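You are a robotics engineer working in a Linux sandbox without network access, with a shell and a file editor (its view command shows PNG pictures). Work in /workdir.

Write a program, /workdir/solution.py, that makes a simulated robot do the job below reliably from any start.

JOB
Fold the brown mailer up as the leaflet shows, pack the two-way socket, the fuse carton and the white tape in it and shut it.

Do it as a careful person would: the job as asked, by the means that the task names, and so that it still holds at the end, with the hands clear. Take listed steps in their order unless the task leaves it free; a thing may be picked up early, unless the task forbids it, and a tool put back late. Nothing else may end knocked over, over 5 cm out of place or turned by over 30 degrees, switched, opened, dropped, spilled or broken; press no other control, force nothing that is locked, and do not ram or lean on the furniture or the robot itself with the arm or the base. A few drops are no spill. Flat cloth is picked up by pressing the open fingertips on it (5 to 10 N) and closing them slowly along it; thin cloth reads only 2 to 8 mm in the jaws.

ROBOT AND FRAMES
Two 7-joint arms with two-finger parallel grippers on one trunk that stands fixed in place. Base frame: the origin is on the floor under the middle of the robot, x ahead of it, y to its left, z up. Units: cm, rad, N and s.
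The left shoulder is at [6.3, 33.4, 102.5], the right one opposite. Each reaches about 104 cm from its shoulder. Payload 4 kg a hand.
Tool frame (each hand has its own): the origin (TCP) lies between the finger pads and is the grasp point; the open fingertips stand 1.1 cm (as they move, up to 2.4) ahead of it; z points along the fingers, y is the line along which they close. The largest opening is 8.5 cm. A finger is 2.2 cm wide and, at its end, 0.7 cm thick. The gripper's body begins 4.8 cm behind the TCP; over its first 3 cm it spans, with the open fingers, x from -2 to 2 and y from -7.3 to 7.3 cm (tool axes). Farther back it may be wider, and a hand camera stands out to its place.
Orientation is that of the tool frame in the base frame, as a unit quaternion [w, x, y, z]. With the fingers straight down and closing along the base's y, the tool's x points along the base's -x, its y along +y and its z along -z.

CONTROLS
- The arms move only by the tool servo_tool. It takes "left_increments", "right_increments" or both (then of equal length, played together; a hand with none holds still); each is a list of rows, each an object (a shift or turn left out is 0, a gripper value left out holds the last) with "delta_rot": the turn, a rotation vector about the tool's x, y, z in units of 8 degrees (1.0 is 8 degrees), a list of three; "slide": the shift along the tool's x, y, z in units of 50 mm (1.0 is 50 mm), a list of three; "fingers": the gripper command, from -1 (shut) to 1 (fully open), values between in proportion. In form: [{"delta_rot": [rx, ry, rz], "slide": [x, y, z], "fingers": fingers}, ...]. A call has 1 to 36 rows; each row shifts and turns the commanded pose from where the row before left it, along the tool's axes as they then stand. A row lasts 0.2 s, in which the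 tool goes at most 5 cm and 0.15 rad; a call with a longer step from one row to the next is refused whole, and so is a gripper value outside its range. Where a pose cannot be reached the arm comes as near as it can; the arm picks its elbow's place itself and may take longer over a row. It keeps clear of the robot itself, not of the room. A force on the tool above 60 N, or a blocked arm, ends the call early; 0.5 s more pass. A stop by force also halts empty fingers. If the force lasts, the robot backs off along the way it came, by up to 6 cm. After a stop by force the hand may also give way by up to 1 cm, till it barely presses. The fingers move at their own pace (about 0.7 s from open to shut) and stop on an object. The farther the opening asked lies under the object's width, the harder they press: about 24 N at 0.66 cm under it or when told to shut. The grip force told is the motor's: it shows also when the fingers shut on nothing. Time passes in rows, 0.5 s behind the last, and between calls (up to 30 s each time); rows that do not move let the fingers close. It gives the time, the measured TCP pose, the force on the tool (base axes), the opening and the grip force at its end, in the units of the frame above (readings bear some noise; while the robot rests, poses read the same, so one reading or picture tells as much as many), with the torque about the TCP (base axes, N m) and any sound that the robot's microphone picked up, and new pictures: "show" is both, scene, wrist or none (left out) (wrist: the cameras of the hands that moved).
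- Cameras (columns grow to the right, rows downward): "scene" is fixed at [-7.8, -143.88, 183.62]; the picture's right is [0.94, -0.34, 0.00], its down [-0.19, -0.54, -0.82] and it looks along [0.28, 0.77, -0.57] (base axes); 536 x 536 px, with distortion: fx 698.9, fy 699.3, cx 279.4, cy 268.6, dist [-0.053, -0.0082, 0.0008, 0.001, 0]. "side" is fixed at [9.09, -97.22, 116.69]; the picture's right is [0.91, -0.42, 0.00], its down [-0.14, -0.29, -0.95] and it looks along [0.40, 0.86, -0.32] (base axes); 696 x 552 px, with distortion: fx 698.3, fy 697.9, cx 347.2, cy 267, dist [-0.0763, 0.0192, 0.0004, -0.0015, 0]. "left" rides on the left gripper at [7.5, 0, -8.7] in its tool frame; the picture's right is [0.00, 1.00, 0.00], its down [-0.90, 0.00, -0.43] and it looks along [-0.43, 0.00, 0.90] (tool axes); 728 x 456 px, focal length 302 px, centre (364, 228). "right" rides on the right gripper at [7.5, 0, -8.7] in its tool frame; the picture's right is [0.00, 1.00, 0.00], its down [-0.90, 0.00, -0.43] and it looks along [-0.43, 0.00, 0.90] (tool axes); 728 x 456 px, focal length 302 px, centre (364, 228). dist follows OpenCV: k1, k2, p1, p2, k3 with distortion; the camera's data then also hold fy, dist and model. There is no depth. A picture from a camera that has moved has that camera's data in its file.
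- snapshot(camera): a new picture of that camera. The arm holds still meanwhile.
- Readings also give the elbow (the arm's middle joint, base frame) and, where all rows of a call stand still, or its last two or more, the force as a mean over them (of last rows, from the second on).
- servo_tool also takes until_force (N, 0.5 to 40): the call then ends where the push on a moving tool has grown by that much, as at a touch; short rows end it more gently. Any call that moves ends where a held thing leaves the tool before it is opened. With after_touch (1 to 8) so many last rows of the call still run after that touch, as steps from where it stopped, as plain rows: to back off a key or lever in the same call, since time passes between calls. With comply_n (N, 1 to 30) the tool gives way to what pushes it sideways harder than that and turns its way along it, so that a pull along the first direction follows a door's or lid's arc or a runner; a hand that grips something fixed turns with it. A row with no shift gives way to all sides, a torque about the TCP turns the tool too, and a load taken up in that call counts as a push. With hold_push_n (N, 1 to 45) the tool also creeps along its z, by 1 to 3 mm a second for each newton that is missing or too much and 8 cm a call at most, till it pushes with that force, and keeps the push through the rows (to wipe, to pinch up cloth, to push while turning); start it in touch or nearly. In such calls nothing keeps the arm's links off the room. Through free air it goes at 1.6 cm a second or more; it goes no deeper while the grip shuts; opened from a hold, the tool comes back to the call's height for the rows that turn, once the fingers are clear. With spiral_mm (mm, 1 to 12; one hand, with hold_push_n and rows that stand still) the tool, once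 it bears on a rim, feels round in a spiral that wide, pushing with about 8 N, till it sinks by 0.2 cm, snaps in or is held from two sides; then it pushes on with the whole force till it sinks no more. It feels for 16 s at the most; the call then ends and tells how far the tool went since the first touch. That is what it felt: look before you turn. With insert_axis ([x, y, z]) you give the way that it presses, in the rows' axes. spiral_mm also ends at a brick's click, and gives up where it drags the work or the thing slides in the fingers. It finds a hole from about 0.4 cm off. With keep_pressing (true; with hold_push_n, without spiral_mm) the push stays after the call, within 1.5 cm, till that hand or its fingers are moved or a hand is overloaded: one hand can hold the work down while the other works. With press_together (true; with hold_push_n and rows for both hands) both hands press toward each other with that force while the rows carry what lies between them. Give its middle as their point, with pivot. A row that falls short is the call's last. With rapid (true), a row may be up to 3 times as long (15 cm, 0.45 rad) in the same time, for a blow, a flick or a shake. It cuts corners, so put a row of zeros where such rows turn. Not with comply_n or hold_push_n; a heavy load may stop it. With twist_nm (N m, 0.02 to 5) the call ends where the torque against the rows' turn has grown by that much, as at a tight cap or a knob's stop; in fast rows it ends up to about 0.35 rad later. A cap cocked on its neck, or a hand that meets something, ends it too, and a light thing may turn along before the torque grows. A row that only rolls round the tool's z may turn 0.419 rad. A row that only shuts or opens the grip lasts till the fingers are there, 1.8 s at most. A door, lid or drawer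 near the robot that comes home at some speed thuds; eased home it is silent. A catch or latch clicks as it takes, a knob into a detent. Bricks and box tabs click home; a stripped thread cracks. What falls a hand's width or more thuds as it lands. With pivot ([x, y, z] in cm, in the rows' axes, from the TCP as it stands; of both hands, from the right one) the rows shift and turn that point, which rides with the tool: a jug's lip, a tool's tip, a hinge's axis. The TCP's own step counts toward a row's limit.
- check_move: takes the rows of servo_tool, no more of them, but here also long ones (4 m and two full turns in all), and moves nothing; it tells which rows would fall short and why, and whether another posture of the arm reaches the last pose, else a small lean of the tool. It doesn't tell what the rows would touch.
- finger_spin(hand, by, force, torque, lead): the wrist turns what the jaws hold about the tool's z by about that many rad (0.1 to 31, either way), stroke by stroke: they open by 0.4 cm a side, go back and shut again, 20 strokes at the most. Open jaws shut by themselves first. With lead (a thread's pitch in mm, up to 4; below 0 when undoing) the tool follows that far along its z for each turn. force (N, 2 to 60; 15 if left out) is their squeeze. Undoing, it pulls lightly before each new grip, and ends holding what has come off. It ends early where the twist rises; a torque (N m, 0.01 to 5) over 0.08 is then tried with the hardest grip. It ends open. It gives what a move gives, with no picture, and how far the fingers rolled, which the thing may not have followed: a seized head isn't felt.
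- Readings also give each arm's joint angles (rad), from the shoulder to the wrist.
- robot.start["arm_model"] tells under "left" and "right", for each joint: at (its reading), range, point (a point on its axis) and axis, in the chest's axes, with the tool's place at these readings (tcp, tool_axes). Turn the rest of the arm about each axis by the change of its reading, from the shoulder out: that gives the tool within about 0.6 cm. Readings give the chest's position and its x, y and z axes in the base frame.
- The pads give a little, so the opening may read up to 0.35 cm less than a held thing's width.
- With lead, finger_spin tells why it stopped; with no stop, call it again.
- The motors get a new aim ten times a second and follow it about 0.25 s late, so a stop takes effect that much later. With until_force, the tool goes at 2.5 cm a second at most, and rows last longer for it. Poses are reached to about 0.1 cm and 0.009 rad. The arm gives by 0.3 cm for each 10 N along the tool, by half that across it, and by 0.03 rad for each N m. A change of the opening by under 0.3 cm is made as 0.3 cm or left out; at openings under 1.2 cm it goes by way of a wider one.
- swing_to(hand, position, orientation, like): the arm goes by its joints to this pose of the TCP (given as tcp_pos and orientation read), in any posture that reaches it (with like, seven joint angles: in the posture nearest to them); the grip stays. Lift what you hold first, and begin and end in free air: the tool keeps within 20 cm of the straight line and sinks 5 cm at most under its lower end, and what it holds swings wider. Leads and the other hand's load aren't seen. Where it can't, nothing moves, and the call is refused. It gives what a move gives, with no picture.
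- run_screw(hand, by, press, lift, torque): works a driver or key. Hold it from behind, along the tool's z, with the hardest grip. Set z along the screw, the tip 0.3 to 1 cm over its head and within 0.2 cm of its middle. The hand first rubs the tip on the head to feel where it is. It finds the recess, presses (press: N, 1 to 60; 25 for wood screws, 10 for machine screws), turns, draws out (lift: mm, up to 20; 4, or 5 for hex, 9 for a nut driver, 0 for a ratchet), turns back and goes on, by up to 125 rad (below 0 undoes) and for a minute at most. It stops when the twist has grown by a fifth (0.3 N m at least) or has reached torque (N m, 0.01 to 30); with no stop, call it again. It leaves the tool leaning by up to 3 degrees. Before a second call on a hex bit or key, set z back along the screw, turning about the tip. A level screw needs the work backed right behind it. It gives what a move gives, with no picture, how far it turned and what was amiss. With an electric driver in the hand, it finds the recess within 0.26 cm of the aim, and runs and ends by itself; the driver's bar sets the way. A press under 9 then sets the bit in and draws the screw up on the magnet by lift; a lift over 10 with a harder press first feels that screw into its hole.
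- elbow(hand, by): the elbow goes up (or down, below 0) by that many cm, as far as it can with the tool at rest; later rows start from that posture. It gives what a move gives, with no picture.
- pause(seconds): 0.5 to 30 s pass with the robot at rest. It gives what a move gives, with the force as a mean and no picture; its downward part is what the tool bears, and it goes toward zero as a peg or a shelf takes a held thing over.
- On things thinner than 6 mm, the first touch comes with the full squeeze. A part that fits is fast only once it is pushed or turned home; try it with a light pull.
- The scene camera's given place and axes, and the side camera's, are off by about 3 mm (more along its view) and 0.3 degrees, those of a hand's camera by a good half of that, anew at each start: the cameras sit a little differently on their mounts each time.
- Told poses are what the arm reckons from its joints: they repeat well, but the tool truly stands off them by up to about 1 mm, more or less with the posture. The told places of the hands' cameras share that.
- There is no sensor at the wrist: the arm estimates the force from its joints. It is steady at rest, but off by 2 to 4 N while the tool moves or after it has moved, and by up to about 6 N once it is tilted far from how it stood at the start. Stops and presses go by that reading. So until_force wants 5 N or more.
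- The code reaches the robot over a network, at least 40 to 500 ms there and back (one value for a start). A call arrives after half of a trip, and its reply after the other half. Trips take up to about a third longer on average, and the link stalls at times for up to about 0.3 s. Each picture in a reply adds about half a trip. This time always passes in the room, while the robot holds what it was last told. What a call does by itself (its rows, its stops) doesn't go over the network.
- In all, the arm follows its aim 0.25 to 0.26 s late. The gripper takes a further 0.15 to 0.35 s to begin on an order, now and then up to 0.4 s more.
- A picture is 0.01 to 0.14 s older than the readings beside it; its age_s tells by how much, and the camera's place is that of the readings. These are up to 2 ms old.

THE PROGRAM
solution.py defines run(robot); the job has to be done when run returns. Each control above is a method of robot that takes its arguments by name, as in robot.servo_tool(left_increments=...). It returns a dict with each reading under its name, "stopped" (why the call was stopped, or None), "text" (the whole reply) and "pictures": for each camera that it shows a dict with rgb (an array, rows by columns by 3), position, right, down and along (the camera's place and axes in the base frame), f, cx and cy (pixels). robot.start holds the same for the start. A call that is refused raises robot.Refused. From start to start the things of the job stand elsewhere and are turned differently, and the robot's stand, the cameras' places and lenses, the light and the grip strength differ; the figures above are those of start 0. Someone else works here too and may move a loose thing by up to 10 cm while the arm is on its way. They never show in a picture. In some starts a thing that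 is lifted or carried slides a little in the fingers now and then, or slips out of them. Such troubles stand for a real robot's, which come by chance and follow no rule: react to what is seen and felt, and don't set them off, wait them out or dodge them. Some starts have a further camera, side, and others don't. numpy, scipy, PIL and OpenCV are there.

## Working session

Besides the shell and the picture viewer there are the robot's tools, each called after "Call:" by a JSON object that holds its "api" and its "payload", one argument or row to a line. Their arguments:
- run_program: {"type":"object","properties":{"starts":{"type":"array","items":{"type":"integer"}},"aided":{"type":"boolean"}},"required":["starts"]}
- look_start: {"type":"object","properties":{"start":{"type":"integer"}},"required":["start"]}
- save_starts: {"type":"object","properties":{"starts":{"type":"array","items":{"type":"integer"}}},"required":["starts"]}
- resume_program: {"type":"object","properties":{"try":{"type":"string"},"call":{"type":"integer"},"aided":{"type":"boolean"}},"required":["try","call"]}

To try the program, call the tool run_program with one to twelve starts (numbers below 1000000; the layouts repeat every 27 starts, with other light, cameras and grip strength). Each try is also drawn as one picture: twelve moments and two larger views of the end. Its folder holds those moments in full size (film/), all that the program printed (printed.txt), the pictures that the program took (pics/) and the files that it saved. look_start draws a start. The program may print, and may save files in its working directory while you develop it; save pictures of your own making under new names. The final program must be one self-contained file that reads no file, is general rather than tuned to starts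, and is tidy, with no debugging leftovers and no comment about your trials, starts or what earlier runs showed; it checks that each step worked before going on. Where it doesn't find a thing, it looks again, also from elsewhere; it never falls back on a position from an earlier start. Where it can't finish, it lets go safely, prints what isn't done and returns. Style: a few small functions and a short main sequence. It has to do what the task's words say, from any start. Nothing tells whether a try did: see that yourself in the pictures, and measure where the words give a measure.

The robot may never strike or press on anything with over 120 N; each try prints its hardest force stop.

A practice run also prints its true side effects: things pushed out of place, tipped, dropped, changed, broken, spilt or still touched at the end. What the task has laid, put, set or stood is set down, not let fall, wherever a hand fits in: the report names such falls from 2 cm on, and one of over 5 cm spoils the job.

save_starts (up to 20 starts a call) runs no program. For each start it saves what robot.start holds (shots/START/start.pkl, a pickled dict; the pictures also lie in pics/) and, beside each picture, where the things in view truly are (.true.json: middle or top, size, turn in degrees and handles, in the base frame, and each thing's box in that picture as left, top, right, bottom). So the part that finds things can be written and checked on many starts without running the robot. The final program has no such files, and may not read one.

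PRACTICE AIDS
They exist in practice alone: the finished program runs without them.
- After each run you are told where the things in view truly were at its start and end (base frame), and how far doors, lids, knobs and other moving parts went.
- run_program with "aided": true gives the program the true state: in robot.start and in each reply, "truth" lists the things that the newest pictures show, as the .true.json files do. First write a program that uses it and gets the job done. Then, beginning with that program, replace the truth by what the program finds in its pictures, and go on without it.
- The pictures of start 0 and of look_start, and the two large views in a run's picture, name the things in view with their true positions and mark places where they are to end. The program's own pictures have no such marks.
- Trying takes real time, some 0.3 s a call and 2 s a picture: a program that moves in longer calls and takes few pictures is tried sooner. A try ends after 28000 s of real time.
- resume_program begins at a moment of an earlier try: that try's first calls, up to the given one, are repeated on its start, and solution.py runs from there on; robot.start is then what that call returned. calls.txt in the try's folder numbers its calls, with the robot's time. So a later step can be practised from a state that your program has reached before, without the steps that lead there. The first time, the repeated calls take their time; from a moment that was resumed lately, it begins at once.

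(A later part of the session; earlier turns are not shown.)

View /tmp/a.png

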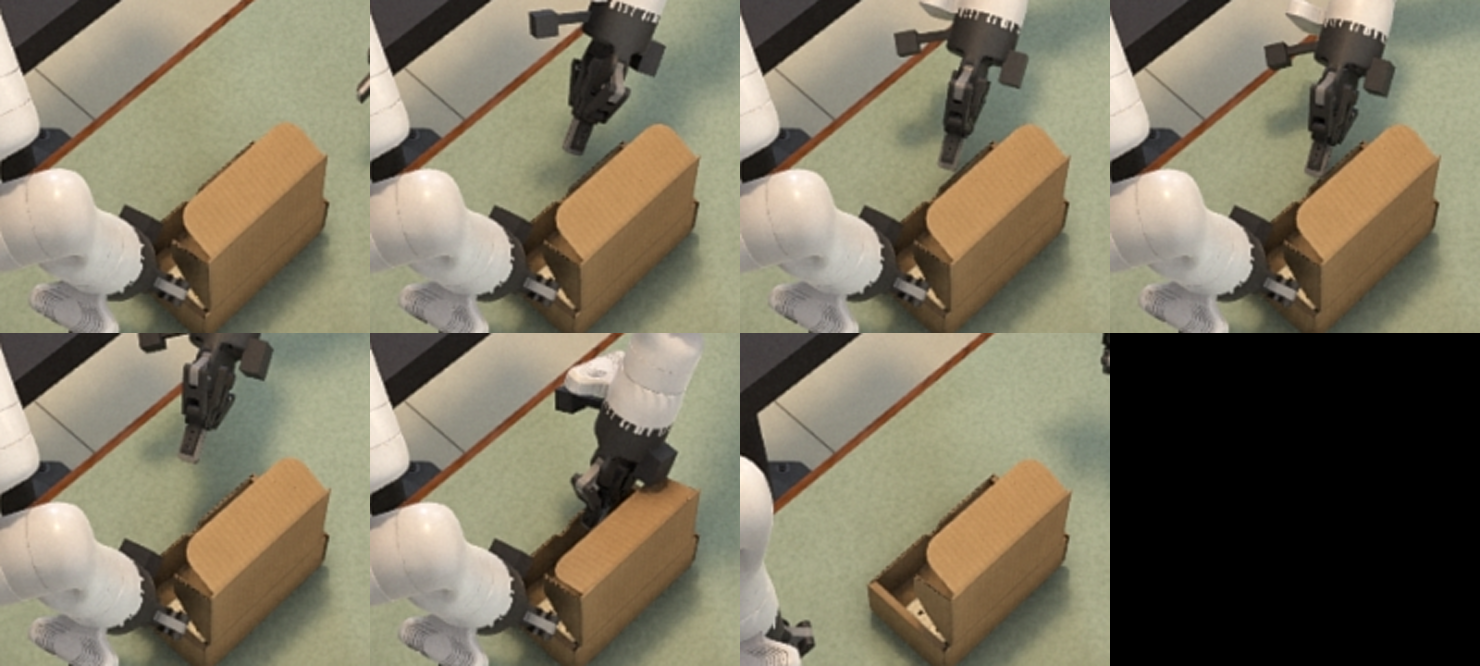

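```bash
cd /workdir; ls; ls dev; cat dev/p1_motion.py
```

```text
__pycache__
dev
pics
runs
shots
solution.py
start0
dbg.py
dry
fake.py
hist.py
lib0.py
m.png
m2.png
maps.py
mk
p1_motion.py
p2_model.py
p4_fold.py
p4_v1.py
q.py
sheet.py
srch.py
summ.py
t1.py
t2.py
t3.py
t4.py
t5.py
t6.py
t7.py
t8.py
tc.py
vis.py
import re

import cv2
import numpy as np
from scipy.spatial.transform import Rotation as Rot

HANDS = {1: "right", -1: "left"}
FINGERS_DOWN = np.diag([1.0, -1.0, -1.0])
CAMERA_IN_TOOL = np.array([7.5, 0.0, -8.7])


class Failed(Exception):
    """A step that could not be done."""


def vec(*values):
    return np.array(values, float)


def sin(degrees):
    return np.sin(np.radians(degrees))


def cos(degrees):
    return np.cos(np.radians(degrees))


def wrap(degrees, period=360.0):
    return (degrees + period / 2) % period - period / 2


def turn2(degrees):
    return np.array([[cos(degrees), -sin(degrees)], [sin(degrees), cos(degrees)]])


def turn3(axis, degrees):
    return Rot.from_rotvec(np.radians(degrees) * np.asarray(axis, float)).as_matrix()


# ---------------------------------------------------------------- hand poses
# A pose is [x, y, z, lean x, lean y, heading, opening]: the point between the
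# fingertips, how far the hand leans from upright (degrees), the side that its
# camera is on (degrees) and the opening.

def pose(x, y, z, lean=(0, 0), heading=90, opening=0):
    return vec(x, y, z, *lean, heading, opening)


def shifted(p, dx=0, dy=0, dz=0, opening=None):
    return vec(p[0] + dx, p[1] + dy, p[2] + dz, *p[3:6], p[6] if opening is None else opening)


def tip_ahead(opening):
    """How far the fingertips stand ahead of the TCP."""
    return 2.4 - 5.7 * (cos(6) - np.sqrt(1 - (max(opening, 0) / 11.4 - sin(6)) ** 2))


def axes_of(p):
    return turn3((-p[4], p[3], 0), 1) @ turn3((0, 0, 1), p[5]) @ FINGERS_DOWN


def tool_of(p):
    axes = axes_of(p)
    return p[:3] - axes[:, 2] * tip_ahead(p[6]), axes


def pose_of(tip, axes, heading_near, opening):
    back = -axes[:, 2]
    lean = back[:2] / max(np.hypot(*back[:2]), 1e-9) * np.degrees(np.arccos(min(back[2], 1.0)))
    x = turn3((-lean[1], lean[0], 0), -1) @ axes[:, 0]
    heading = heading_near + wrap(np.degrees(np.arctan2(x[1], x[0])) - heading_near)
    return vec(*tip, *lean, heading, opening)


def read_tool(reply, side):
    w, x, y, z = reply[HANDS[side] + "_orientation"]
    return vec(*reply[HANDS[side] + "_tcp_pos"]), Rot.from_quat([x, y, z, w]).as_matrix()


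class Frame:
    """A level frame on the table. Poses are written for the right hand and mirrored for the left."""

    def __init__(self, x, y, z, yaw):
        self.origin, self.yaw = vec(x, y, z), yaw

    def points(self, local):
        return np.asarray(local, float) @ turn3((0, 0, 1), self.yaw).T + self.origin

    def local(self, points):
        return (np.asarray(points, float) - self.origin) @ turn3((0, 0, 1), self.yaw)

    def place(self, side, p):
        heading = p[5] if side > 0 else 180 - p[5]
        lean = turn2(self.yaw) @ (side * p[3], p[4])
        return vec(*self.points((side * p[0], p[1], p[2])), *lean, heading + self.yaw, p[6])

    def unplace(self, side, p):
        (u, v, z), lean, heading = self.local(p[:3]), turn2(-self.yaw) @ p[3:5], p[5] - self.yaw
        return vec(side * u, v, z, side * lean[0], lean[1], heading if side > 0 else 180 - heading, p[6])


class Kinematics:
    """One arm's joints, to choose postures and to know what it reaches."""

    def __init__(self, start, side):
        model, chest = start["arm_model"][HANDS[side]], vec(*start["chest position"])
        self.at, self.limits = vec(*model["at"]), np.array(model["range"])
        self.points, self.axes = np.array(model["point"]) + chest, np.array(model["axis"])
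        self.tcp, self.tool = vec(*model["tcp"]) + chest, read_tool(start, side)[1]

    def forward(self, q):
        turn, shift, points, axes = np.eye(3), np.zeros(3), [], []
        steps = Rot.from_rotvec(self.axes * (q - self.at)[:, None]).as_matrix()
        for point, axis, step in zip(self.points, self.axes, steps):
            points.append(turn @ point + shift)
            axes.append(turn @ axis)
            shift, turn = shift + turn @ (point - step @ point), turn @ step
        return turn @ self.tcp + shift, turn @ self.tool, np.array(points), np.array(axes)

    def solve(self, p):
        """Joint angles with the elbow up for a pose, or None if it is out of reach."""
        tcp, tool = tool_of(p)
        bearing = np.arctan2(*(tcp - self.points[0])[1::-1])
        rest = vec(-bearing, 0.6, 0, 1.5, 0, 1.1, 0)
        q = rest + vec(0, 0, 0, 0, 0, 0, np.clip(np.radians(p[5]) - bearing, -3, 3) * self.roll_sign())
        for i in range(60):
            at, axes_now, points, axes = self.forward(q)
            error = np.r_[(tcp - at) / 30, Rot.from_matrix(tool @ axes_now.T).as_rotvec()]
            jacobian = np.vstack([np.cross(axes, at - points).T / 30, axes.T])
            inverse = jacobian.T @ np.linalg.inv(jacobian @ jacobian.T + 1e-3 * np.eye(6))
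            step = inverse @ error
            if i < 45:
                step += (np.eye(7) - inverse @ jacobian) @ ((rest - q) * vec(0, 0.3, 0.3, 0, 0.1, 0.15, 0))
            q = np.clip(q + step * min(1, 0.4 / max(np.abs(step).max(), 1e-9)), *self.limits.T)
        return q if np.linalg.norm(error) < 0.01 else None

    def roll_sign(self):
        return -np.sign(self.axes[6] @ self.tool[:, 2])


class Arms:
    """Moves the hands through lists of poses and keeps track of what they were told."""

    def __init__(self, robot):
        self.robot, self.reply = robot, robot.start
        self.kinematics = {side: Kinematics(robot.start, side) for side in HANDS}
        self.told = {side: pose(0, 0, 0, heading=0, opening=8.5) for side in HANDS}
        for side in HANDS:
            self.told[side] = self.measured(side)

    def reading(self, side, name):
        return np.array(self.reply[f"{HANDS[side]}_{name}"])

    def measured(self, side):
        tcp, axes = read_tool(self.reply, side)
        heading, opening = self.told[side][5:]
        return pose_of(tcp + axes[:, 2] * tip_ahead(opening), axes, heading, opening)

    def swing(self, side, p):
        """Goes by the joints to a pose in free air, in a posture with the elbow up."""
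        p = shifted(p, opening=self.told[side][6])
        like = self.kinematics[side].solve(p)
        if like is None:
            raise Failed("a pose is out of reach")
        tcp, axes = tool_of(p)
        self.reply = self.robot.swing_to(hand=HANDS[side], position=tcp.tolist(), like=like.tolist(),
                                         orientation=np.roll(Rot.from_matrix(axes).as_quat(), 1).tolist())
        self.told[side] = p

    def unflip(self, side):
        """Brings a wrist that has gone over to its mirrored posture back: straightened, it turns in place."""
        if self.reading(side, "joint angles")[5] > 0:
            return
        start = self.told[side]
        for _ in range(3):
            straighter = self.reading(side, "joint angles") * vec(1, 1, 1, 1, 1, 0.4, 1)
            axes = self.kinematics[side].forward(straighter)[1]
            self.go(side, pose_of(start[:3] + (0, 0, 8), axes, *start[5:]))
        self.swing(side, self.told[side])
        self.go(side, start)

    def steps(self, ways, step):
        """Cuts the ways, which have equally many poses, into steps that one row can make."""
        now = {side: self.told[side] for side in ways}
        for leg in zip(*ways.values()):
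            goal = dict(zip(ways, leg))
            count = 1
            for side in ways:
                change = goal[side] - now[side]
                angle = np.hypot(*change[3:5]) + abs(change[5])
                length = np.linalg.norm(change[:3]) + 0.04 * np.hypot(*change[3:5]) + 0.2 * abs(change[6])
                count = max(count, int(np.ceil(max(length / step, angle / 8, abs(change[6]) / 2) - 1e-6)))
            for i in range(1, count + 1):
                yield {side: now[side] + (goal[side] - now[side]) * i / count for side in ways}
            now = goal

    def move(self, ways, step=4.0, carrying=False, **options):
        """Runs {side: poses}. Tells whether the whole way was made."""
        steps = list(self.steps(ways, step))
        for first in range(0, len(steps), 36):
            rows = {HANDS[side] + "_increments": [] for side in ways}
            for poses in steps[first:first + 36]:
                for side, p in poses.items():
                    rows[HANDS[side] + "_increments"].append(row(self.told[side], p))
                    self.told[side] = p
            self.reply = self.robot.servo_tool(**rows, **options)
            if self.reply["stopped"] or "out of reach" in self.reply["text"]:
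                wanted, self.told = self.told, {side: self.measured(side) for side in HANDS}
                slipped = re.search(r"row (\d+).*left the tool", self.reply["text"])
                if carrying or not slipped:
                    return False
                rest = steps[first + int(slipped[1]):] or steps[-1:]
                return self.move({side: [poses.get(side, wanted[side]) for poses in rest] for side in HANDS}, step)
        return True

    def go(self, side, *poses, **options):
        return self.move({side: poses}, **options)


def row(old, new):
    (tcp, axes), (next_tcp, next_axes) = tool_of(old), tool_of(new)
    return {"slide": (axes.T @ (next_tcp - tcp) / 5).tolist(),
            "delta_rot": (Rot.from_matrix(axes.T @ next_axes).as_rotvec(degrees=True) / 8).tolist(),
            "fingers": float(np.clip(new[6] / 4.25 - 1, -1, 1))}
```

```bash
cd /workdir; cat dev/p2_model.py; cat dev/p4_fold.py
```

```text
# ---------------------------------------------------------------- the blank
# Its frame has u to the right and v toward the lid, from the middle of the base.

CARD = 0.3
WALL_V, SIDE_U, EAR_U, WING_U = 5.65, 9.83, 9.48, 8.7
LID_V, TUCK_V, HEIGHT = 11.97, 22.93, 6.31
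LID, HINGE_Z = TUCK_V - LID_V, HEIGHT + CARD / 2


def mirrored(half):
    return half + [(-u, v) for u, v in half[::-1]]


def make_panels():
    """name: (parent, a point on its crease, the way out from the crease, outline when flat)"""
    notch = [(1.1 * sin(a), -11.95 + 1.1 * cos(a)) for a in (15, 50, 90)]
    panels = {
        "base": (None, None, None, mirrored([(SIDE_U, -WALL_V), (SIDE_U, WALL_V)])),
        "front": ("base", (0, -WALL_V), (0, -1), mirrored(notch + [(9.55, -11.95), (9.55, -WALL_V)])),
        "back": ("base", (0, WALL_V), (0, 1), mirrored([(9.55, WALL_V), (9.55, LID_V)])),
        "lid": ("back", (0, LID_V), (0, 1), mirrored([(8.8, LID_V), (8.8, TUCK_V)])),
        "tuck": ("lid", (0, TUCK_V), (0, 1), mirrored([(8.3, TUCK_V), (8.3, 26.7), (7.7, 28.1), (6.3, 28.7)]))}
    ear = [(EAR_U, 5.95), (14.75, 5.95), (14.75, 10.2), (12.3, 11.6), (EAR_U, 11.7)]
    inner = [(16.81, 5.4), (22.95, 5.1), (22.95, 3.9), (23.2, 3.7), (23.2, 2.2), (22.95, 2.0)]
    for s in HANDS:
        for name, parent, crease, outline in [
                ("front ear", "front", EAR_U, [(u, -v) for u, v in ear]),
                ("back ear", "back", EAR_U, ear),
                ("wing", "lid", WING_U, [(8.7, 12.25), (11, 13), (13, 15.2), (14.2, 17), (14.2, 20.45), (8.7, 22.4)]),
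                ("outer", "base", SIDE_U, [(SIDE_U, -5.8), (16.14, -5.8), (16.14, 5.8), (SIDE_U, 5.8)]),
                ("top", ("outer", s), 16.14, [(16.14, -5.8), (16.81, -5.8), (16.81, 5.8), (16.14, 5.8)]),
                ("inner", ("top", s), 16.81, inner + [(u, -v) for u, v in inner[::-1]])]:
            panels[name, s] = (parent, (s * crease, 0), (s, 0), [(s * u, v) for u, v in outline])
    return panels


PANELS = make_panels()


def folded(name, angles, points=None, z=CARD / 2):
    """Where points of a panel (by default its outline) are, with the creases at these angles."""
    points = np.asarray(PANELS[name][3] if points is None else points, float)
    points = np.concatenate([points[..., :2], np.full(points.shape[:-1] + (1,), z)], -1)
    while name != "base":
        parent, crease, (du, dv), _ = PANELS[name]
        pivot = vec(*crease, CARD / 2)
        points = (points - pivot) @ turn3((dv, -du, 0), angles.get(name, 0)).T + pivot
        name = parent
    return points


# ---------------------------------------------------------------- folding

def jaw(u, v, z, lean, heading, opening):
    """The pose that puts the inner tip edge of one finger (the one at heading - 90) on a point."""
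    p = pose(u, v, z, lean, heading, opening)
    p[:3] -= opening / 2 * axes_of(p)[:, 1]
    return p


def aimed(back, closing, heading_near):
    """Lean and heading of a hand whose body lies toward `back` and which closes about along `closing`."""
    z = -vec(*back) / np.linalg.norm(back)
    y = vec(*closing) - z * (z @ closing)
    y /= np.linalg.norm(y)
    p = pose_of(np.zeros(3), np.c_[np.cross(y, z), y, z], heading_near, 0)
    return p[3:5], p[5]


def arc(first, last, step=8):
    return np.linspace(first, last, int(np.ceil(abs(last - first) / step)) + 1)


class Job:
    """The hands, the mailer's frame and the angles at which its creases rest."""

    def __init__(self, robot):
        self.robot, self.arms = robot, Arms(robot)
        self.box, self.angles, self.held = None, {}, {}

    def go(self, side, *poses, **options):
        return self.arms.go(side, *[self.box.place(side, p) for p in poses], **options)

    def both(self, ways, **options):
        return self.arms.move({side: [self.box.place(side, p) for p in way] for side, way in ways.items()}, **options)

    def wait(self, seconds):
        self.robot.pause(seconds=seconds)

    def hold(self, side, p, depth=1.6, via=()):
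        """Presses the card onto the table, without a sideways push."""
        touch = shifted(p, dz=CARD + 1.1 * sin(np.hypot(*p[3:5])))
        self.go(side, *via, shifted(touch, dz=8), shifted(touch, dz=0.8))
        self.go(side, shifted(touch, dz=-depth), step=0.6)
        push = self.arms.reading(side, "force")
        self.arms.go(side, shifted(self.arms.told[side], *0.06 * push[:2]))
        self.held[side] = touch

    def park(self, side, heading, opening=0):
        """Takes a hand out beside the box, where it has room to turn."""
        now = self.box.unplace(side, self.arms.told[side])
        self.go(side, pose(27, now[1], max(now[2], 10), now[3:5] * (0.5, 0), min(now[5], 245), now[6]),
                pose(27, -3, 12, (0, 0), np.clip(now[5], 150, 240), opening))
        self.arms.unflip(side)
        self.go(side, pose(27, -3, 12, (0, 0), heading, opening))

    def let_go(self, side, height=8):
        touch = self.held.pop(side)
        touch[6] = min(1.2 * touch[6], 8.5)
        self.go(side, touch, shifted(touch, dz=1.5), shifted(touch, dz=height))


def prise_up(job, side, crease, out, width, overlap, angle):
    """Lifts a flat panel's edge by the friction of a pad pushed against it, so that it keeps a gap."""
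    way = vec(cos(out), sin(out))

    def pad(reach, z):
        return jaw(*(vec(*crease) + way * reach), z - 0.05, way * (3.5 + 2 * min(z, 5.5)), out + 90, 8.5)
    job.go(side, shifted(pad(width + 1, 0), dz=8), shifted(pad(width + 1, 0), dz=0.8))
    job.go(side, pad(width + 1, 0), pad(width - overlap, 0), step=0.4)
    job.go(side, *[pad(width * cos(a) - overlap, width * sin(a)) for a in arc(0, angle, 5)], step=0.3)
    job.wait(3)
    job.go(side, pad(width * cos(angle) + 0.3, width * sin(angle)), pad(width + 1, width * sin(angle)), step=0.6)


def fold_front(job):
    def pad(a, r=5.2):
        return jaw(7.5, -WALL_V - r * cos(a) - 0.15 * sin(a), 0.15 + r * sin(a) - 0.15 * cos(a), (0, -22), 0, 3)
    job.hold(-1, pose(1.6, 3, 0, (0, 22), 90, 8.5), depth=1.3)
    prise_up(job, 1, (2.6, -WALL_V), -90, 6.3, 1.15, 33)
    job.angles["front"] = 12
    job.go(1, pad(12, 7.6), pad(3, 7.4))
    job.go(1, pad(3, 6), pad(12, 5.7), pad(26, 5.6), pad(42, 5.3), *map(pad, arc(50, 130)), step=0.7)
    job.go(1, *map(pad, arc(130, 158)), step=0.2)
    job.angles["front"] = 147
    job.wait(10)
    job.go(1, *map(pad, arc(158, 80)), step=1)
    job.angles["front"] = 89
    job.go(1, shifted(pad(80), dz=4), pose(20, -2, 12, heading=45, opening=8.5))
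    job.let_go(-1)
    job.park(-1, 90, 8.5)
    job.park(1, 240)


def raise_back(job):
    """Gets a finger under the lid, by way of its wing, and swings lid and back wall up."""
    def under(u, z, lean=58):
        return jaw(u, 18.6, z, (lean, 0), 90, 8.5)

    def carrying(a, u=8.6):
        rise, way = (np.interp(a, (12, 50, 90, 130), y) for y in ((14, 20, 30, 32), (90, 65, 85, 105)))
        lean, heading = aimed((cos(rise), sin(rise) * cos(way), sin(rise) * sin(way)), (0, sin(a), -cos(a)), 90 + a)
        return jaw(u, WALL_V + 12.6 * cos(a), 12.6 * sin(a), lean, heading, 8.5)
    job.hold(1, pose(6, 18.7, 0, (4, 0), 270), depth=1.4)
    prise_up(job, -1, (WING_U, 18.7), 0, 5.5, 0.65, 34)
    job.angles["wing", -1] = 13
    job.let_go(1, 10)
    job.hold(1, pose(2, 0.5, 0, (0, -16), 270, 8.5), depth=1.1)
    job.go(-1, under(16, 4), under(15.2, 1))
    job.go(-1, under(15.2, 0.65), under(13.2, 0.65), under(12, 1.5, 63), carrying(11.5, 10.5), carrying(12), step=0.5)
    job.go(-1, *map(carrying, arc(12, 99)), step=1.2)
    job.angles.update(back=97, lid=6)
    job.wait(8)
    job.go(-1, *map(carrying, arc(99, 46)), step=1.5)
    job.angles.update(back=55, lid=0)
    job.go(-1, carrying(46, 18))


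def set_back(job):
    """Bends the back wall far over, so that it springs back to upright."""
    def behind(a, u=7):
        r = np.interp(a, (60, 100), (9.5, 5.7))
        back = [np.interp(a, (50, 90, 140), y) for y in ((0.84, 0.8, 0.45), (0.44, 0.2, 0), (0.32, 0.56, 0.9))]
        normal = vec(0, sin(a), -cos(a))
        lean, heading = aimed(back, np.cross(vec(0, sin(min(a, 100)), -cos(min(a, 100))), back), 90)
        axes = axes_of(pose(0, 0, 0, lean, heading))
        gap = 0.15 + 1.1 * abs(axes[:, 0] @ normal) + 0.62 * abs(axes[:, 1] @ normal)
        return pose(*(vec(u, WALL_V + r * cos(a), 0.15 + r * sin(a)) + gap * normal), lean, heading)
    job.let_go(1, 10)
    job.hold(1, pose(18.5, 0, 0, (12, 0), 0, 8.5), depth=1.3, via=[pose(18, -4, 12, (12, 0), 180, 8.5)])
    job.go(-1, behind(45, 20), behind(45, 16))
    job.go(-1, behind(45), *map(behind, arc(52, 130)), step=0.8)
    job.go(-1, *map(behind, arc(130, 160)), step=0.2)
    job.angles.update(back=149, lid=0)
    job.wait(10)
    job.go(-1, *map(behind, arc(160, 78)), step=1)
    job.angles.update(back=88, lid=0)
    job.go(-1, behind(78, 22))
    job.let_go(1, 10)


def on_lid(lid, u, along, inward):
    """A point (or, less on_lid(lid, 0, 0, 0), a direction) given along the lid and inward from it."""
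    return vec(u, WALL_V - along * sin(lid) - inward * cos(lid), HINGE_Z + along * cos(lid) - inward * sin(lid))


def lid_pose(lid, tip, back, closing, heading_near, opening):
    hinge = on_lid(lid, 0, 0, 0)
    return pose(*on_lid(lid, *tip), *aimed(on_lid(lid, *back) - hinge, on_lid(lid, *closing) - hinge, heading_near), opening)


def on_wing(a, lid, opening=0, out=0, slant=24):
    """The pose that pinches a wing of the lid by its faces; it comes `slant` degrees off the lid's length."""
    way = vec(cos(a), 0, sin(a))
    back = way * sin(slant) + vec(0, cos(slant), 0)
    return lid_pose(lid, vec(WING_U, 7, 0) + 3 * way + out * back, back, (sin(a), 0, -cos(a)), 180 - a, opening)


def nudge_front(job):
    def against(gap):
        return pose(7.8, -WALL_V - 1.2 - gap, 4.6, (45, 0), 90)
    job.go(-1, shifted(against(2), dx=10, dz=3), against(2))
    job.go(-1, against(-0.3), against(2), step=0.4)
    job.go(-1, shifted(against(2), dx=12, dz=3))


def lean_lid(job):
    """Straightens the wing that was lifted and leans the lid back, out of the way of the side walls."""
    def wing(k, opening=0, out=0):
        return on_wing(-22 * k, -36 * k, opening, out, 50)
    job.go(-1, shifted(wing(0, 5, 7), dx=6), wing(0, 5, 7))
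    job.go(-1, wing(0, 5), wing(0), wing(0), step=2)
    job.go(-1, *map(wing, np.linspace(0, 1, 6)), step=0.4)
    job.wait(6)
    job.go(-1, *map(wing, np.linspace(1, 0.5, 4)), shifted(wing(0.5), dy=-0.6), step=0.5)
    job.angles.update({("wing", -1): -6, "lid": -15})
    job.go(-1, wing(0.4, 3), wing(0.4, 3, 7), shifted(wing(0.4, 3, 7), dx=6), step=2)


def fold_ears(job, side):
    def beside(end, a):
        gap = 0.15 + 1.1 * abs(cos(a)) + 0.31 * abs(sin(a))
        way = np.interp(a, (40, 110), (0, -18)) if end > 0 else 0
        return pose(EAR_U + 3.8 * cos(a) + gap * sin(a), end * (WALL_V - 3.8 * sin(a) + gap * cos(a)), 2.8,
                    (63 * cos(way), 63 * sin(way)), 90 + way)
    job.park(-side, 240, 4)
    job.park(side, 90)
    job.hold(-side, pose(2, -0.7, 0, (0, 0), 270, 4), depth=1.0, via=[pose(2, -2, 12, (0, 0), 270, 4)])
    for end, name in ((1, "back ear"), (-1, "front ear")):
        start = shifted(beside(end, 0), dy=4.2 * end, dz=0.8)
        job.go(side, shifted(start, dx=9, dz=5), shifted(start, dx=2, dz=2))
        job.go(side, start, *[beside(end, a) for a in arc(0, 155)], step=0.8)
        job.angles[name, side] = 150
        job.wait(10)
        job.go(side, *[beside(end, a) for a in arc(155, 75)], step=1)
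        job.angles[name, side] = 89
        job.go(side, shifted(beside(end, 75), dx=8, dz=3))
    if side < 0:
        nudge_front(job)
        lean_lid(job)
    job.let_go(-side, 12)


LID_X = 53


def fold_side(job, side):
    """Raises the outer wall, rolls the inner wall over it and pinches the two, while the other hand presses."""
    def finger(u, z, lean, heading=180, opening=0):
        return jaw(u, -0.8, z, (lean, 0), min(heading, 270 - 0.4 * lean), opening)

    def raising(a):
        r, lean = np.interp(a, (8, 80), (11.3, 10.8)), np.interp(a, (8, 80), (50, 30))
        return finger(SIDE_U + r * cos(a), r * sin(a), lean, np.interp(a, (20, 75), (180, 270)),
                      np.interp(a, (70, 100), (0, 5.4)))

    def rolling(a):
        lean = np.interp(a, (65, 110, 150), (26, 16, 0))
        gap = 0.15 + 0.65 * max(cos(a + lean), 0)
        u, z = 9.7 - 4.5 * sin(a) + gap * cos(a), 7.1 + 4.5 * cos(a) + gap * sin(a)
        return finger(u, z, lean, 270, (np.interp(a, (65, 90), (11.2, 10.0)) - u) / cos(lean))

    def pinching(opening, z=3.1):
        return pose(9.5 - max(opening - 1, 0) / 2, -0.2, z, (0, -28), 270, opening)

    def pressing(u, z):
        return pose(-u, 2.8, z, (57, -13), 257)
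    job.park(side, 90, 8.5)
    job.park(-side, 240)
    job.hold(-side, pose(3.1, -0.8, 0, (0, 0), 270), depth=1.2, via=[pose(3.1, -2, 12, (0, 0), 270)])
    prise_up(job, side, (16.5, -0.8), 0, 6.45, 0.9, 56)
    job.angles.update({("top", side): 2, ("inner", side): 26})
    job.park(side, 180)
    job.go(side, finger(25, 4, 50), finger(24, 1, 50))
    job.go(side, finger(21.3, 1, 50), *map(raising, arc(8, 100)), step=1)
    job.angles.update({("outer", side): 80, ("top", side): 10, ("inner", side): 48})
    job.go(side, *map(rolling, arc(65, 150)), step=0.5)
    job.angles.update({("outer", side): 90, ("top", side): 55, ("inner", side): 125})
    job.go(side, pinching(2.4), pinching(0.7), step=0.5)
    job.let_go(-side, 10)
    job.go(-side, pressing(2, 11), pressing(9.75, 8.2))
    job.both({side: [pinching(0.7, 2.5)], -side: [pressing(9.7, 5.7)]}, step=0.12)
    job.go(-side, pressing(9.7, 7.8), pressing(9.3, 7.8), pressing(9.3, 5.7), step=0.25)
    job.wait(2)
    job.angles.update({("top", side): 90, ("inner", side): 90})
    job.go(-side, pressing(9.75, 8.2), pressing(2, 11), pose(3, -2, 12, (20, 0), 255))
    job.go(side, pinching(0.7))
    if side < 0:
        job.box = Frame(LID_X, job.box.origin[1], job.box.origin[2], -90)
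        job.go(side, pinching(0.7), step=0.6)
    job.go(side, shifted(pinching(1), opening=3))
    job.go(side, pose(9.5, -2, 10, (0, -10), 270, 3))
    job.park(side, 240)


def on_front(opening, out=0):
    return pose(-4 + out * sin(45), -WALL_V, 4.3 + out * cos(45), (45, 0), 180, opening)


def pinch_front(job, side):
    """Holds the box by the far half of its front wall, which also squares it up."""
    job.park(side, 180, 3.5)
    job.go(side, pose(22, -9, 13, (20, 0), 180, 3.5), shifted(on_front(3.5, 6), dx=4, dy=-4, dz=2), on_front(3.5, 6), on_front(3.5))
    job.go(side, on_front(0), on_front(0), step=0.3)


def leave_front(job, side):
    job.go(side, on_front(2.5), on_front(2.5), on_front(2.5, 6), shifted(on_front(2.5, 6), dx=4, dy=-4, dz=2), pose(22, -9, 13, (20, 0), 180, 2.5), step=2)


def fold_tuck(job):
    def grip(a, lid, opening=0, out=0):
        tip = (6.0 + out, LID + 3.5 * cos(a), 3.5 * sin(a))
        return lid_pose(lid, tip, (1, 0.15 * cos(a), 0.15 * sin(a)), (0, -sin(a), cos(a)), a + lid, opening)
    job.go(1, shifted(grip(0, -12, 5.5, 12), dy=-8), grip(0, -12, 5.5, 9))
    job.go(1, grip(0, -12, 5.5), grip(0, -12), grip(0, -12), step=2)
    job.angles.update(lid=2, tuck=60)
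    job.go(1, *[grip(a, -12 + a / 5) for a in arc(0, 108)], step=0.5)
    job.wait(4)
    job.go(1, *[grip(a, a / 5 - 12) for a in arc(108, 63)], step=0.6)
    job.angles.update(lid=0, tuck=63)
    job.go(1, grip(63, 0, 2.5), grip(63, 0, 2.5), grip(63, 0, 2.5, 10), step=2)


def fold_wing(job, side):
    """One finger sweeps the wing round, the other backs the lid."""
    def sweep(a, r=4.2):
        gap = 0.15 + max(0.65 * cos(a), 1.3 * cos(a) - 0.65 * sin(a), 0)
        front = WALL_V - r * sin(a) + gap * cos(a)
        rear = max(front, WALL_V + np.interp(a, (85, 115), (1.3, 0.15)))
        return pose(WING_U + r * cos(a) + gap * sin(a), (front + rear) / 2, HINGE_Z + 4.6, (78, 0), 180, rear - front)
    start = shifted(sweep(0), dy=1.8)
    job.park(side, 180)
    job.go(side, shifted(start, dx=10, dy=-4), shifted(start, dx=5))
    job.go(side, start, *map(sweep, arc(0, 157)), step=0.5)
    job.angles["wing", side] = 155
    job.wait(10)
    job.go(side, *map(sweep, arc(157, 75)), step=0.6)
    job.angles["wing", side] = 93
    job.go(side, shifted(sweep(75), dx=10))


def shut_lid(job, side=-1):
    def pushing(a, lid, r=3.6, out=0):
        normal = vec(0, cos(a + lid), sin(a + lid))
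        back = vec(0.8, 0, 0.4) + 0.4 * normal
        lean, heading = aimed(back, np.cross(normal, back), 90 + a + lid)
        axes = axes_of(pose(0, 0, 0, lean, heading))
        gap = 0.15 + 1.1 * abs(axes[:, 0] @ normal) + 0.65 * abs(axes[:, 1] @ normal) + out
        return pose(*(on_lid(lid, 2, LID + r * cos(a), r * sin(a)) + gap * normal), lean, heading)

    def pressing(z):
        return pose(2, -3.2, z, (25, 0), 270)
    job.go(side, shifted(pushing(63, 0, out=4), dx=10), pushing(63, 0, out=3))
    for lid, a in ((0, 63), (25, 72), (48, 82), (52, 95), (55, 112), (60, 113), (65, 112)):
        job.angles.update(lid=lid, tuck=a - 1)
        job.go(side, pushing(a, lid), step=0.4, tag=f'{lid} {a}')
        if lid in (48, 55, 65): snap(job.arms, 'scene')
    job.go(side, pushing(112, 65, out=2.5), shifted(pushing(112, 65, out=2.5), dz=7), step=0.6)
    snap(job.arms, 'scene')
    job.go(side, pressing(15))
    job.angles.update(lid=90, tuck=90)
    job.go(side, pressing(6.7), step=0.3, tag='press')
    job.wait(10)
    snap(job.arms, 'scene')
    job.go(side, pressing(12), step=0.4)
    job.park(side, 240)
    job.let_go(-side)
    job.park(-side, 60)
    job.wait(20)


def lid_steps(job):
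    job.park(1, 0, 5.5)
    pinch_front(job, -1)
    fold_tuck(job)
    fold_wing(job, 1)
    leave_front(job, -1)
    job.park(-1, 180)
    pinch_front(job, 1)
    fold_wing(job, -1)
    leave_front(job, 1)
    job.park(1, 15)
    job.hold(1, pose(10.4, -0.5, 5.9, (22, 0), 15), depth=1.3)
    snap(job.arms, 'scene')
    shut_lid(job)
```

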